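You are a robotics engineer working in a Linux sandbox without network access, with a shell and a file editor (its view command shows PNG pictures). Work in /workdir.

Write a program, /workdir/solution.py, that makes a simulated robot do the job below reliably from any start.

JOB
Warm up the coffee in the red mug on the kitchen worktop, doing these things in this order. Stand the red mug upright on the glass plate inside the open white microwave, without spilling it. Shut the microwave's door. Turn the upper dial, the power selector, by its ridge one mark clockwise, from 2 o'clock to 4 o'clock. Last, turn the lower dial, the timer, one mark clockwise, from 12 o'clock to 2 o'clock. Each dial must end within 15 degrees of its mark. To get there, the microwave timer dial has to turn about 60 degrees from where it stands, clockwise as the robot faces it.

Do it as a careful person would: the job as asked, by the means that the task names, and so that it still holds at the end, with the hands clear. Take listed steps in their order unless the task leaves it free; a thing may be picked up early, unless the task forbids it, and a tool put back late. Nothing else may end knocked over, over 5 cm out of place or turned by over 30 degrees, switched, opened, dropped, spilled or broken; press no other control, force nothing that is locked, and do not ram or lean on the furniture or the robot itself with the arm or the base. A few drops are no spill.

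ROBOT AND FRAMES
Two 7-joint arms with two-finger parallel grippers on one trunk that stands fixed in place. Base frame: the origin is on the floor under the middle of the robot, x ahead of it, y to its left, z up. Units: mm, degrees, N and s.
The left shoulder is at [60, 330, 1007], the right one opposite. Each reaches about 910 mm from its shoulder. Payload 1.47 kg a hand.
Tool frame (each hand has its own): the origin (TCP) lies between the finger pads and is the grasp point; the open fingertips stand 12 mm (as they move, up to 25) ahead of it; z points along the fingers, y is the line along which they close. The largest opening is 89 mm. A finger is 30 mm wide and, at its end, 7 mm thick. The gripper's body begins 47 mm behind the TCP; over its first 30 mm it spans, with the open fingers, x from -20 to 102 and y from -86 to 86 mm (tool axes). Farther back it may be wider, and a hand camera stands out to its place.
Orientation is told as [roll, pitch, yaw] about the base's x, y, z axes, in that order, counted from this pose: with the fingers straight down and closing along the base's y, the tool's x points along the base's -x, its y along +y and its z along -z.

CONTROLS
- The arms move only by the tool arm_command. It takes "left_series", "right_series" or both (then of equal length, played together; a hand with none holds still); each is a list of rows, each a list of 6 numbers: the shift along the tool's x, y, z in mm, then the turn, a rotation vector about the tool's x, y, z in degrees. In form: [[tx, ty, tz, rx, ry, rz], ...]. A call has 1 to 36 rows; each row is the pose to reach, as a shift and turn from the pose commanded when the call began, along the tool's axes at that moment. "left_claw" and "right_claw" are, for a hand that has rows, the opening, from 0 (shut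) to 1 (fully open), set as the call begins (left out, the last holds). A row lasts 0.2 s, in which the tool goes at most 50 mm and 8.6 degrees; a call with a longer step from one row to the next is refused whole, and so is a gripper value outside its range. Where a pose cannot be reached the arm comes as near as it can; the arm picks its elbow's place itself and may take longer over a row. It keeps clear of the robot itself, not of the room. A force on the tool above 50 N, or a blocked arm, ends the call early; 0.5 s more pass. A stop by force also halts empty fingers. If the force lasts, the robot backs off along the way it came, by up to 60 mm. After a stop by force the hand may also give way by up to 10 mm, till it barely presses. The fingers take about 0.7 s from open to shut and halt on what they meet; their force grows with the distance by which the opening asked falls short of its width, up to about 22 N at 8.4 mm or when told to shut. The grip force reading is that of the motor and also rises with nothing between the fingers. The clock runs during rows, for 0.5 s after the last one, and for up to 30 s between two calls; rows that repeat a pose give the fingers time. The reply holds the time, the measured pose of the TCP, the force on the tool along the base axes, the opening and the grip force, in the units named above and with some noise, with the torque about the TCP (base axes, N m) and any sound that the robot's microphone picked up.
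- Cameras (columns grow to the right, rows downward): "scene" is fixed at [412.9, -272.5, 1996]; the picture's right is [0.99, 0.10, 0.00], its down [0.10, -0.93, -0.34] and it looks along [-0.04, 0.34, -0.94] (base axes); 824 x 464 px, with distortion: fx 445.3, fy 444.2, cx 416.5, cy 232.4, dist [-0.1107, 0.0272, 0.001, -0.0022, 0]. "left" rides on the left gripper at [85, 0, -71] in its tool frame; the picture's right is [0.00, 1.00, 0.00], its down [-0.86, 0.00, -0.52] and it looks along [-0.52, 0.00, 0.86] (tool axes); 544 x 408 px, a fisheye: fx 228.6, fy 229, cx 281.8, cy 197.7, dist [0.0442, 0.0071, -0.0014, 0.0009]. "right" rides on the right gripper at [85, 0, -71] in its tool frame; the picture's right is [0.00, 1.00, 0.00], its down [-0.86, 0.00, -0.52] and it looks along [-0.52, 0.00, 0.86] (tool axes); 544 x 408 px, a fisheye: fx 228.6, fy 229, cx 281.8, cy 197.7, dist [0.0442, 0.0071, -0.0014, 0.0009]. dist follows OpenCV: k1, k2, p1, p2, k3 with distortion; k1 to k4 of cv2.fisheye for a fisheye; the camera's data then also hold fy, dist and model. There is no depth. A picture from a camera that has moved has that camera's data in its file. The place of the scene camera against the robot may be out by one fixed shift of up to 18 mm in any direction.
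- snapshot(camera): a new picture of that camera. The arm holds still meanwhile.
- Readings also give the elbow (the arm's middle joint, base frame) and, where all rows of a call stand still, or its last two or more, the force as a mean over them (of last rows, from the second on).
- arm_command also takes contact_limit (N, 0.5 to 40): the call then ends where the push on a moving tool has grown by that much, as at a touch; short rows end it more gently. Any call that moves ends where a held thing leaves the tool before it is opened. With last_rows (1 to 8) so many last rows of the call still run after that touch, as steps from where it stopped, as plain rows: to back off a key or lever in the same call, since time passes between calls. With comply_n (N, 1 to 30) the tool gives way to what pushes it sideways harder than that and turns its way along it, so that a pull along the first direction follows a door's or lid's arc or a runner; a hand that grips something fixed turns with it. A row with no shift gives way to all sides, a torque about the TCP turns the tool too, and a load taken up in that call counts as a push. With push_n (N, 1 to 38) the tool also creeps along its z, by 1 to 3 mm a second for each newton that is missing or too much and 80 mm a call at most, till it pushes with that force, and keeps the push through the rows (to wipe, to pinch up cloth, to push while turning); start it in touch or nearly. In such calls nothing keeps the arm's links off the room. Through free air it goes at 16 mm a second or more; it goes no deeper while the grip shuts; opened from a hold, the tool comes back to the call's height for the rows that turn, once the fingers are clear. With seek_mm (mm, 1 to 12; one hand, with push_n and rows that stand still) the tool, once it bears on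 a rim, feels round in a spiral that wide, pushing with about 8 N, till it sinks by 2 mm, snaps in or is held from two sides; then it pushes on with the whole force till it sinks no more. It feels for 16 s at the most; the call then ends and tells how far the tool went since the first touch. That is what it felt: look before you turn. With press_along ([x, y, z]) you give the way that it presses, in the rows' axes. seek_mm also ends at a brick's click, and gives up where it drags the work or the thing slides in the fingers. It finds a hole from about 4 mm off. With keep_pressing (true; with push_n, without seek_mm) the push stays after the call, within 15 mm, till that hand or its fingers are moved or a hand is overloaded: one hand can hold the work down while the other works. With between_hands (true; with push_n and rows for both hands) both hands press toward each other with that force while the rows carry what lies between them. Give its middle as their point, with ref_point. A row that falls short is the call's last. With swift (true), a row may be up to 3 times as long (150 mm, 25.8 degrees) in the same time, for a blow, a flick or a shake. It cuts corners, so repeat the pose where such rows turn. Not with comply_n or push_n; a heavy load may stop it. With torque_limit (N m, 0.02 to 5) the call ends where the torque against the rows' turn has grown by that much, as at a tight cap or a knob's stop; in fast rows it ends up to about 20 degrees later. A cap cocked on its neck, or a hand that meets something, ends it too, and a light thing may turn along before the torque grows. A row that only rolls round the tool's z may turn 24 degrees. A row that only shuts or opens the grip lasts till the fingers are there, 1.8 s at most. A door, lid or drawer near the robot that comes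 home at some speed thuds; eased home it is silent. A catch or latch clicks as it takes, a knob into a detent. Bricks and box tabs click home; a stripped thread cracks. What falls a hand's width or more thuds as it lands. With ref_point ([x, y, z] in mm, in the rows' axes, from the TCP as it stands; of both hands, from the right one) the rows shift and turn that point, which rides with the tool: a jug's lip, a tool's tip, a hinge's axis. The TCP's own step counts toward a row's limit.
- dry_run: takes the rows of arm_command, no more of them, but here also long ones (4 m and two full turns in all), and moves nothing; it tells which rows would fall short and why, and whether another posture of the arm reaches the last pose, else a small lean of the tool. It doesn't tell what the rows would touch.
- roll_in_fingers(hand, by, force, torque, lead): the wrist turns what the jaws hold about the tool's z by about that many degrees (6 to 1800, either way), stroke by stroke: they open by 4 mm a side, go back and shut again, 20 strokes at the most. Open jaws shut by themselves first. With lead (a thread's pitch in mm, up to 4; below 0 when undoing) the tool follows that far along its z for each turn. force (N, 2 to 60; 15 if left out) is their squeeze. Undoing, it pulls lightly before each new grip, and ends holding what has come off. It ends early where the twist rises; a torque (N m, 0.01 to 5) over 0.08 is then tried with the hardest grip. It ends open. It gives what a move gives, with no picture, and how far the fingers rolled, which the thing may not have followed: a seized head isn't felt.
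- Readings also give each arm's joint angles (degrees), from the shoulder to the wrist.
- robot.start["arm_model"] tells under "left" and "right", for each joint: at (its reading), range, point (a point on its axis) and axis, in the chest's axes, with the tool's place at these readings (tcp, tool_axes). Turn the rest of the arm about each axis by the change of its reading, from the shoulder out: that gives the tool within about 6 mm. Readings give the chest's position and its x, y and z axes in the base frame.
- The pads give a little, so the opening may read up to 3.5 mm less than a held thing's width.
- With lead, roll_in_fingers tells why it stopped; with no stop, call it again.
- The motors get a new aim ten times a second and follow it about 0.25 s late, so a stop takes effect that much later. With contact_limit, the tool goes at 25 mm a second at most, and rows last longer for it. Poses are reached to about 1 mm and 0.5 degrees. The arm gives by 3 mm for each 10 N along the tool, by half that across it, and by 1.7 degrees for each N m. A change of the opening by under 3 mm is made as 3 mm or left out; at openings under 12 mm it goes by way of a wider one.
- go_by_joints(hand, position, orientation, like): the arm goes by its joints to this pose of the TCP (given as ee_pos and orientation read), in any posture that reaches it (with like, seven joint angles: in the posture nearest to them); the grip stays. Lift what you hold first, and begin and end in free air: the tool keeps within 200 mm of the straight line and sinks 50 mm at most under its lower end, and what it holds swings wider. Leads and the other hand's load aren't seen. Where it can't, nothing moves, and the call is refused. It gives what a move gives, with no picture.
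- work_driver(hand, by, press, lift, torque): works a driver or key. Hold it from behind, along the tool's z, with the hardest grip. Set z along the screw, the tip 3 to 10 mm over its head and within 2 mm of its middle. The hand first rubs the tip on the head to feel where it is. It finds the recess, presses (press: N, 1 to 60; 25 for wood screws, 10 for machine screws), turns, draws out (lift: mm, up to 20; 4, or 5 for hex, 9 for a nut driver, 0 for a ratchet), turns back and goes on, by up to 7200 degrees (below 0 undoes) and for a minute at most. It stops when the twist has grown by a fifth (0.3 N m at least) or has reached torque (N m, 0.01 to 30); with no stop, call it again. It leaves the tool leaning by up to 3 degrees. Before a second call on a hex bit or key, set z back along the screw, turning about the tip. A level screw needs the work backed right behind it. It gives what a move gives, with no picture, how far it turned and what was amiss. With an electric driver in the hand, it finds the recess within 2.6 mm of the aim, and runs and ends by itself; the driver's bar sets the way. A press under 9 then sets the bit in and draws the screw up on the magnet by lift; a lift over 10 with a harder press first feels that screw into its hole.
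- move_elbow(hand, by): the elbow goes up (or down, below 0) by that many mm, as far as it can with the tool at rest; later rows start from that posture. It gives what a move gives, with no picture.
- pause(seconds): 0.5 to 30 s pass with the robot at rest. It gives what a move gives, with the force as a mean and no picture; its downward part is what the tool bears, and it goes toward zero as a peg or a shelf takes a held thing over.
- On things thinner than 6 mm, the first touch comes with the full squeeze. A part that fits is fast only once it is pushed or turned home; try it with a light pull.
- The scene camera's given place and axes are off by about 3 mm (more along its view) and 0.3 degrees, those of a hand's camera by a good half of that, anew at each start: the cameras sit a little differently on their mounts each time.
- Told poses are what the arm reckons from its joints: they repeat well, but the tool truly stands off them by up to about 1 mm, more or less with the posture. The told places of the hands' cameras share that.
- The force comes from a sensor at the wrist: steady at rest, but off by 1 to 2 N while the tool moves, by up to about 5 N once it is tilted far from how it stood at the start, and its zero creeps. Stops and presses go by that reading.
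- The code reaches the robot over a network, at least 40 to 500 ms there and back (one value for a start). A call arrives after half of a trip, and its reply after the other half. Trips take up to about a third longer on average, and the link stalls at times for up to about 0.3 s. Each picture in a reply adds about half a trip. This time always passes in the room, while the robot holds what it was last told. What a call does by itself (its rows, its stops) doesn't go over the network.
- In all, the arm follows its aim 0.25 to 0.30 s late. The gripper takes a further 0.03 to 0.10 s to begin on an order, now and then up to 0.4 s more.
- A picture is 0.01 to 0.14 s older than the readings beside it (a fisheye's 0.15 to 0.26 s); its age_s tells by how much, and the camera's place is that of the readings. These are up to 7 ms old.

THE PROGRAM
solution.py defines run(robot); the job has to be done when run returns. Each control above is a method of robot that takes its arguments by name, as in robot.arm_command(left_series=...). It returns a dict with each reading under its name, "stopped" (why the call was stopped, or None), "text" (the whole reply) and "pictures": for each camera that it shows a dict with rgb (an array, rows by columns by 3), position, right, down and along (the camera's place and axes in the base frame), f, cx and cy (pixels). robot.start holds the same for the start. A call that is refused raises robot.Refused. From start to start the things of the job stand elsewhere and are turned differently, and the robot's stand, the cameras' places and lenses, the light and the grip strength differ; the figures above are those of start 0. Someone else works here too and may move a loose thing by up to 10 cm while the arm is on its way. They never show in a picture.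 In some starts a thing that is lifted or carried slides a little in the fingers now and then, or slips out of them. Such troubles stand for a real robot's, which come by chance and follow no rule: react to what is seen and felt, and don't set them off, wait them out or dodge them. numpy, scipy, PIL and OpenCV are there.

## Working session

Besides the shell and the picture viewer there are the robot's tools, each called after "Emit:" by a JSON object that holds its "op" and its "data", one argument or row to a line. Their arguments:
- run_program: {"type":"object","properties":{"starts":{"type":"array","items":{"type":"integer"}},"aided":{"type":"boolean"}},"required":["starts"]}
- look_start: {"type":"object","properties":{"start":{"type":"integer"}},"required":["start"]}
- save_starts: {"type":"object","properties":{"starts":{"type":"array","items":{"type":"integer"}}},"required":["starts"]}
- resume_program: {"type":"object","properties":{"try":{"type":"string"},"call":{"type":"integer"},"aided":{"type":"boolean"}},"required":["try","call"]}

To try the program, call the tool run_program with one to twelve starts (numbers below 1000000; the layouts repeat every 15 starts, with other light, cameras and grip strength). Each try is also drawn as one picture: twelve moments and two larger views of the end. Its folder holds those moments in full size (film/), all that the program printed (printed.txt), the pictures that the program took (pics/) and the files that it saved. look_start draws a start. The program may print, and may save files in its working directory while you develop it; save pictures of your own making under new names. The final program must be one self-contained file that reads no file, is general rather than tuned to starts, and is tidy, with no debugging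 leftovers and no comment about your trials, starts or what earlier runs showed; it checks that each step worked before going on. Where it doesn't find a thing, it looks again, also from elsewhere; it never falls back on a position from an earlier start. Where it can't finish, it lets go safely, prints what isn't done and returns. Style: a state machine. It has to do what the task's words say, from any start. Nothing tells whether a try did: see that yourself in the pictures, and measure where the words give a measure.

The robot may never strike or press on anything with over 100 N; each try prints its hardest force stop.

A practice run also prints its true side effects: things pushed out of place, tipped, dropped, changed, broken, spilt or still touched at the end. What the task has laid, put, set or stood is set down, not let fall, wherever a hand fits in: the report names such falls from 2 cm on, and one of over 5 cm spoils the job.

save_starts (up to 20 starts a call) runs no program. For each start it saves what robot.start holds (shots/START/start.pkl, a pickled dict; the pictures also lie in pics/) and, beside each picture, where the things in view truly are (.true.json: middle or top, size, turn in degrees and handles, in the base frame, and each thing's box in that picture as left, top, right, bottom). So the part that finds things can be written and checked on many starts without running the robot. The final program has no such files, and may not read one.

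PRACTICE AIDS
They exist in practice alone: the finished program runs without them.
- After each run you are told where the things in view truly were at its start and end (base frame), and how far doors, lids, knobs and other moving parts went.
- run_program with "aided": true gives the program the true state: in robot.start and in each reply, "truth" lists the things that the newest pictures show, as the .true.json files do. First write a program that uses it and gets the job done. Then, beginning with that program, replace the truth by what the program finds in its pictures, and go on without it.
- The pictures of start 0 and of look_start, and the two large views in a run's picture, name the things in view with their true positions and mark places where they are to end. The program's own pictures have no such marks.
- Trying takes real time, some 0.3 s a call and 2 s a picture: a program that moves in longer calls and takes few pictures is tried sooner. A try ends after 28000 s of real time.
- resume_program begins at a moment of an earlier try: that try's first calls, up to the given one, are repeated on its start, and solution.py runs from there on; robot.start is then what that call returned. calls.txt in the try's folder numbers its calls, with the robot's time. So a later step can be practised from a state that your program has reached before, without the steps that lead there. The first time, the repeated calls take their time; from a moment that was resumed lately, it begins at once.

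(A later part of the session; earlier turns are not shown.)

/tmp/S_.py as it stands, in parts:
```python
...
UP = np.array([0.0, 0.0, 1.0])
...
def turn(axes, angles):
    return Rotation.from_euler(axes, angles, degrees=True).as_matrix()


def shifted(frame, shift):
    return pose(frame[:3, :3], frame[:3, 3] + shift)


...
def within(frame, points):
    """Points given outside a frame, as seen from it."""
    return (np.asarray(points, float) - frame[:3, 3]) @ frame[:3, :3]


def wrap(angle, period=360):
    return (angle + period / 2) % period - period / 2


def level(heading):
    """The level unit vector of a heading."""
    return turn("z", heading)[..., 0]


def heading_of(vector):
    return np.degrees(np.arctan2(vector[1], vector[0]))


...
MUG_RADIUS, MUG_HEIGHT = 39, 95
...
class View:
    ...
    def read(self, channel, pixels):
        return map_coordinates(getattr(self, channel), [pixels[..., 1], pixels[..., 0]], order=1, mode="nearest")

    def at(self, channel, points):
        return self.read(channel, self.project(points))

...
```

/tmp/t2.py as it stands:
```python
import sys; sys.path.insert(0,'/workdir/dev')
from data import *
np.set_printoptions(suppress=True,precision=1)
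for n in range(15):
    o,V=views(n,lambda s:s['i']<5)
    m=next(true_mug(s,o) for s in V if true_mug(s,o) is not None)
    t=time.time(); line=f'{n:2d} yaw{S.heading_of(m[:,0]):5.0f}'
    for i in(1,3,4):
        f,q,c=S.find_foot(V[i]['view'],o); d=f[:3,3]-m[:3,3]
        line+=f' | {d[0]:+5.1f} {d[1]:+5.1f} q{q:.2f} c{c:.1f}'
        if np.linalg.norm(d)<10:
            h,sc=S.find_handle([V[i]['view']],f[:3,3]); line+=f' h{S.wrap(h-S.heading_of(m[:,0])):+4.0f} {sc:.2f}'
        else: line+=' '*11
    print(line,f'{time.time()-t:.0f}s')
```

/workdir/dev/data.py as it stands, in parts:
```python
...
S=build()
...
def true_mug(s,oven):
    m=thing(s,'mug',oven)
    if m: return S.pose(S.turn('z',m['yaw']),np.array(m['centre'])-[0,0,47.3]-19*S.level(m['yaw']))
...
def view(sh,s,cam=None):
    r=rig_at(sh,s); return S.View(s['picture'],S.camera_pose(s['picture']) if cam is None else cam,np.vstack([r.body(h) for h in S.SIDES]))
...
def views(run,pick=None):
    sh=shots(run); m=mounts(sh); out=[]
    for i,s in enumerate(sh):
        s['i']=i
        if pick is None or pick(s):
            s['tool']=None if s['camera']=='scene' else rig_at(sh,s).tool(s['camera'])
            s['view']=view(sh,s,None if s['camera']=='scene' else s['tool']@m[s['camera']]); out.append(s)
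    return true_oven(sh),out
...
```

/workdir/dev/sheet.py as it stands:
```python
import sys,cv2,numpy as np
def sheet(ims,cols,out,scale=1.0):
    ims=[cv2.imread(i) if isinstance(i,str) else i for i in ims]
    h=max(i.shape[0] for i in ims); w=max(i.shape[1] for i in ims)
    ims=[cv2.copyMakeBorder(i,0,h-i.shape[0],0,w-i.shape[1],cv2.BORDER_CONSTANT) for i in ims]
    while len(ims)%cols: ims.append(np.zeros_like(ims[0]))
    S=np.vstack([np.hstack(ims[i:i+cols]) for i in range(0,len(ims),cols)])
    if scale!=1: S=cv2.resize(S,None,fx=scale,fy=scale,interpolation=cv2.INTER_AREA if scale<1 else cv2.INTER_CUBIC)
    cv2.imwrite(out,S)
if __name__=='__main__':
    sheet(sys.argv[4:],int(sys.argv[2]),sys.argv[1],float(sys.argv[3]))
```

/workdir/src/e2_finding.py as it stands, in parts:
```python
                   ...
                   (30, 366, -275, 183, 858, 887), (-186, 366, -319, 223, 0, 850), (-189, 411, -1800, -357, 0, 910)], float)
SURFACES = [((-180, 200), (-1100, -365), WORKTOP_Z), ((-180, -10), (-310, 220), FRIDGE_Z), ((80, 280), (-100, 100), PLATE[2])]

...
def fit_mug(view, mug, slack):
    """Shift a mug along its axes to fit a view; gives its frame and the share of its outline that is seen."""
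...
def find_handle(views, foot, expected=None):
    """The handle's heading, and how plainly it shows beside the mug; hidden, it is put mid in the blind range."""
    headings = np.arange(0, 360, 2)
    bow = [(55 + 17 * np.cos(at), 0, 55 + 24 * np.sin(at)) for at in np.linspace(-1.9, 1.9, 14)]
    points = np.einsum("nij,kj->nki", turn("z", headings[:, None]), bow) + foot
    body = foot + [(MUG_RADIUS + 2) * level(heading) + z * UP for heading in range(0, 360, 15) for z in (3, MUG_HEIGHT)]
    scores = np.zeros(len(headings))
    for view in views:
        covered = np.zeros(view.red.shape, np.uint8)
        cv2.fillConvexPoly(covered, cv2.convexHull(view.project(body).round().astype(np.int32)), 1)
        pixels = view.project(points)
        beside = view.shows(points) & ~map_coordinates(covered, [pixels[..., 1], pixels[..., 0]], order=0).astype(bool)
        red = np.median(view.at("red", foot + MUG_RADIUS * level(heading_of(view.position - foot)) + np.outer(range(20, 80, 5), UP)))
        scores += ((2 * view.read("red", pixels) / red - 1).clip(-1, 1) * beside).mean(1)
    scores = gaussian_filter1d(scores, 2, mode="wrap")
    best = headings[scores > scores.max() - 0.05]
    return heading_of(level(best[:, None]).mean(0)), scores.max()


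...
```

View /workdir/pics/o1.png

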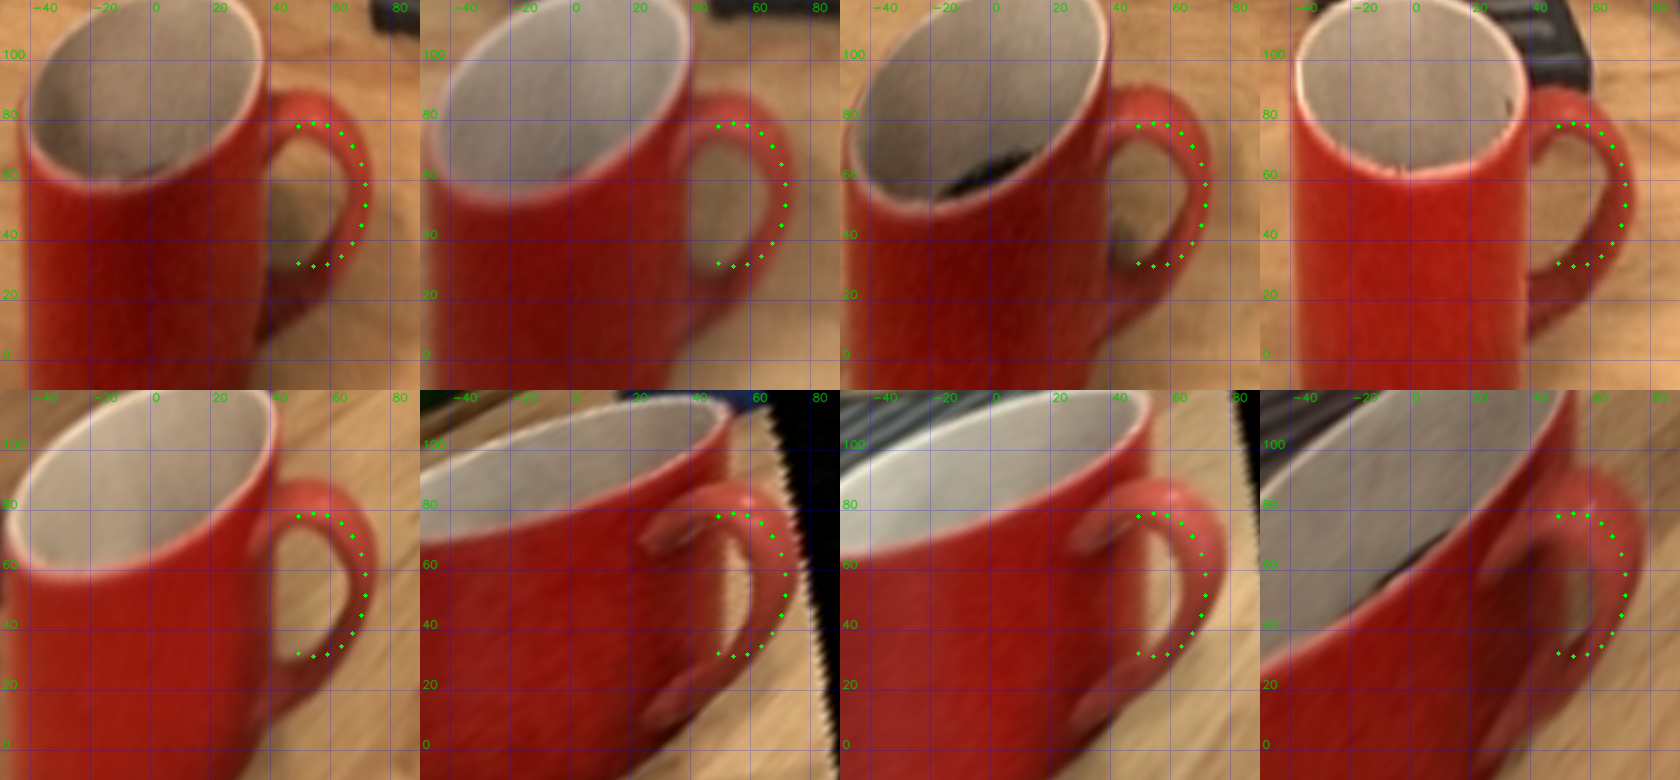

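```bash
cd /workdir/src; python3 - <<'E'
p='e2_finding.py'; s=open(p).read()
s=s.replace('''    bow = [(55 + 17 * np.cos(at), 0, 55 + 24 * np.sin(at)) for at in np.linspace(-1.9, 1.9, 14)]
    points = np.einsum("nij,kj->nki", turn("z", headings[:, None]), bow) + foot
''','''    points = np.einsum("nij,kj->nki", turn("z", headings[:, None]), HANDLE) + foot
''')
s=s.replace('''        red = np.median(view.at("red", foot + MUG_RADIUS * level(heading_of(view.position - foot)) + np.outer(range(20, 80, 5), UP)))
        scores += ((2 * view.read("red", pixels) / red - 1).clip(-1, 1) * beside).mean(1)
''','''        scores += ((view.read("red", pixels) / 1.5 - 1).clip(-1, 1) * beside).mean(1)
''')
s=s.replace('''SURFACES = [''','''HANDLE = np.array([(45, 0, 82), (52, 0, 83), (58, 0, 81), (63, 0, 77), (67, 0, 71), (69, 0, 64), (70, 0, 57),
                   (69, 0, 50), (66, 0, 43), (62, 0, 36), (57, 0, 30), (52, 0, 25), (46, 0, 20)], float)
SURFACES = [''')
open(p,'w').write(s)
E
cat > /tmp/t5.py <<'E'
import sys; sys.path.insert(0,'/workdir/dev')
from data import *
np.set_printoptions(suppress=True,precision=1,linewidth=200)
G={}
rng=np.random.default_rng(0)
for n in range(15):
    o,V=views(n,lambda s:s['tag'] in('ready_mug','load_mug'))
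    cnt={}
    for s in V:
        k=cnt[s['tag']]=cnt.get(s['tag'],-1)+1
        m=true_mug(s,o)
        if m is None: continue
        held=s['reading'][s['camera']+'_width']<85
        g=S.shifted(m,rng.uniform(-1,1,3)*((3,3,9) if held else (6,6,0)))
        f,q=S.fit_mug(s['view'],g,(4,4,10) if held else (8,8,.1))
        h,sc=S.find_handle([s['view']],f[:3,3])
        G.setdefault((s['tag'],k,held),[]).append([*S.within(m,f[:3,3]),q,S.wrap(h-S.heading_of(m[:,0])),sc,n])
for k,a in sorted(G.items()):
    a=np.array(a); print(k,len(a),'mean',a[:,:3].mean(0),'sd',a[:,:3].std(0),'q',np.sort(a[:,3])[[0,len(a)//2]].round(2).tolist(),'h',[f'{h:.0f}/{s:.1f}' for h,s in a[np.argsort(-abs(a[:,4]))[:3],4:6]])
E
export OMP_NUM_THREADS=1 OPENBLAS_NUM_THREADS=1; python3 /tmp/t2.py; python3 /tmp/t5.py
```

```text
 0 yaw  167 |  -3.1  -2.5 q0.50 c0.6 h +95 0.00 |  -3.1  -2.2 q0.81 c4.3 h-167 0.00 |  -5.9  +0.1 q0.97 c4.3 h +54 0.00 0s
 1 yaw  137 |  -4.3  +1.3 q0.79 c3.5 h-150 0.04 |  -4.0  -0.2 q0.85 c4.4 h  +0 0.53 |  -7.5  +3.9 q1.00 c0.8 h +78 0.00 0s
 2 yaw  153 |  -4.7  +0.3 q0.77 c4.3 h+155 0.00 |  -3.8  +0.4 q0.92 c4.1 h+168 0.00 | +193.4 +23.6 q0.25 c0.1            0s
 3 yaw  -31 |  -0.7  +0.9 q0.85 c1.0 h +80 0.00 |  -0.3  -0.3 q0.83 c4.2 h +12 -0.01 | +224.1 -82.1 q0.28 c0.2            0s
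 4 yaw  159 |  -3.1  -3.7 q0.93 c1.9 h +96 0.00 |  -3.2  +0.3 q0.74 c4.2 h-170 0.00 | +33.0  +3.9 q0.27 c0.6            0s
 5 yaw  -62 |  -1.3  -0.2 q0.67 c4.1 h+179 -0.00 |  -2.6  -1.2 q0.82 c4.4 h  +2 0.19 | +184.8 -90.5 q0.35 c0.2            0s
 6 yaw   72 |  -3.6  +6.9 q0.91 c1.9 h -23 0.00 |  -1.0  +2.7 q0.87 c4.4 h  +1 0.84 | +213.3 -19.9 q0.25 c0.1            0s
 7 yaw   88 |  +2.2  +0.1 q0.79 c2.5 h -37 0.00 |  +0.5  +0.2 q0.76 c4.2 h  +1 0.74 | +199.8  -6.2 q0.43 c0.1            0s
 8 yaw   85 |  -1.8  -0.1 q0.73 c4.2 h  +1 0.35 |  -2.6  +1.9 q0.88 c4.2 h  +0 0.80 | +225.5 -49.5 q0.31 c0.1            0s
 9 yaw -146 |  -5.2  -1.3 q0.82 c3.9 h  +1 0.45 |  -3.8  -0.3 q0.90 c4.4 h  +1 0.66 | +162.4 -49.7 q0.31 c0.1            0s
10 yaw  -36 |  +1.5  +1.5 q0.78 c4.6 h -20 0.00 |  +1.5  +0.4 q0.72 c4.3 h +12 -0.00 | +228.9 -42.7 q0.34 c0.2            0s
11 yaw   50 |  +0.3  -3.8 q0.79 c4.9 h -16 0.00 |  -0.7  -0.2 q0.91 c4.1 h  -2 0.11 |  -4.4  +4.2 q0.89 c1.9 h  -4 0.66 0s
12 yaw  -92 |  -0.6  -4.7 q1.00 c1.5 h +47 0.00 |  -2.5  -1.8 q0.91 c4.3 h  +1 0.84 |  -5.7  +4.6 q0.83 c1.6 h -51 0.00 0s
13 yaw   29 |  -0.7  -2.6 q0.73 c4.6 h +51 0.00 |  -0.9  -0.3 q0.83 c4.2 h  -2 0.09 | +41.8  +4.8 q0.39 c0.6            0s
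14 yaw  169 | +170.7 -387.5 q0.41 c0.1            |  -2.7  +0.8 q0.68 c4.4 h-130 0.03 |  -1.4  +0.4 q0.87 c4.5 h +11 0.06 0s
('load_mug', 0, False) 15 mean [ 1.2  0.6 -0. ] sd [1.  0.6 0. ] q [0.88, 0.97] h ['25/0.0', '-19/-0.0', '17/-0.0']
('load_mug', 1, False) 15 mean [1.  0.3 0.6] sd [0.7 0.7 1. ] q [0.85, 0.93] h ['-39/0.0', '33/0.0', '30/0.0']
('load_mug', 2, False) 15 mean [0.2 0.2 1.3] sd [0.5 0.8 0.8] q [0.92, 0.98] h ['-40/0.0', '33/0.0', '30/0.0']
('load_mug', 3, True) 15 mean [0.3 0.3 1. ] sd [0.5 0.7 1. ] q [0.89, 0.98] h ['-40/0.0', '33/0.0', '30/0.0']
('load_mug', 4, True) 15 mean [0.1 0.4 0.9] sd [0.6 0.8 0.9] q [0.88, 0.96] h ['-39/0.0', '27/0.0', '27/0.0']
('load_mug', 5, True) 14 mean [0.2 0.3 0.9] sd [0.7 0.8 1. ] q [0.8, 0.95] h ['-40/0.0', '26/0.0', '25/0.0']
('load_mug', 6, False) 14 mean [0.1 0.3 1.4] sd [0.4 0.9 0.9] q [0.93, 0.96] h ['-41/0.0', '27/0.0', '24/0.0']
('load_mug', 7, False) 14 mean [ 2.   0.4 -0. ] sd [4.4 1.1 0. ] q [0.62, 0.75] h ['-41/0.0', '27/0.0', '23/0.0']
('ready_mug', 0, False) 9 mean [ 1.3 -0.3 -0. ] sd [1.2 0.5 0. ] q [0.84, 0.91] h ['2/0.3', '-1/0.2', '1/0.6']
('ready_mug', 1, False) 9 mean [ 1.3 -0.3  0. ] sd [0.9 0.4 0. ] q [0.83, 0.88] h ['40/0.1', '19/-0.0', '-18/-0.0']
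('ready_mug', 2, False) 9 mean [ 1.4 -0.3  1.4] sd [1.3 0.3 0.6] q [0.8, 0.86] h ['1/0.0', '1/0.0', '1/0.5']
('ready_mug', 3, True) 9 mean [ 1.5 -0.4  1. ] sd [1.6 0.5 1. ] q [0.67, 0.75] h ['-2/0.0', '1/0.0', '1/0.5']
('ready_mug', 4, True) 9 mean [ 1.6 -0.1  1. ] sd [1.5 0.4 0.8] q [0.63, 0.8] h ['-2/0.0', '1/0.6', '-1/0.5']
('ready_mug', 5, False) 9 mean [1.8 0.1 1.4] sd [1.  0.5 0.7] q [0.74, 0.85] h ['2/0.0', '1/0.6', '-1/0.5']
('ready_mug', 6, False) 9 mean [ 1.8  0.2 -0. ] sd [0.9 0.3 0. ] q [0.81, 0.84] h ['1/0.6', '1/0.6', '0/0.6']
```

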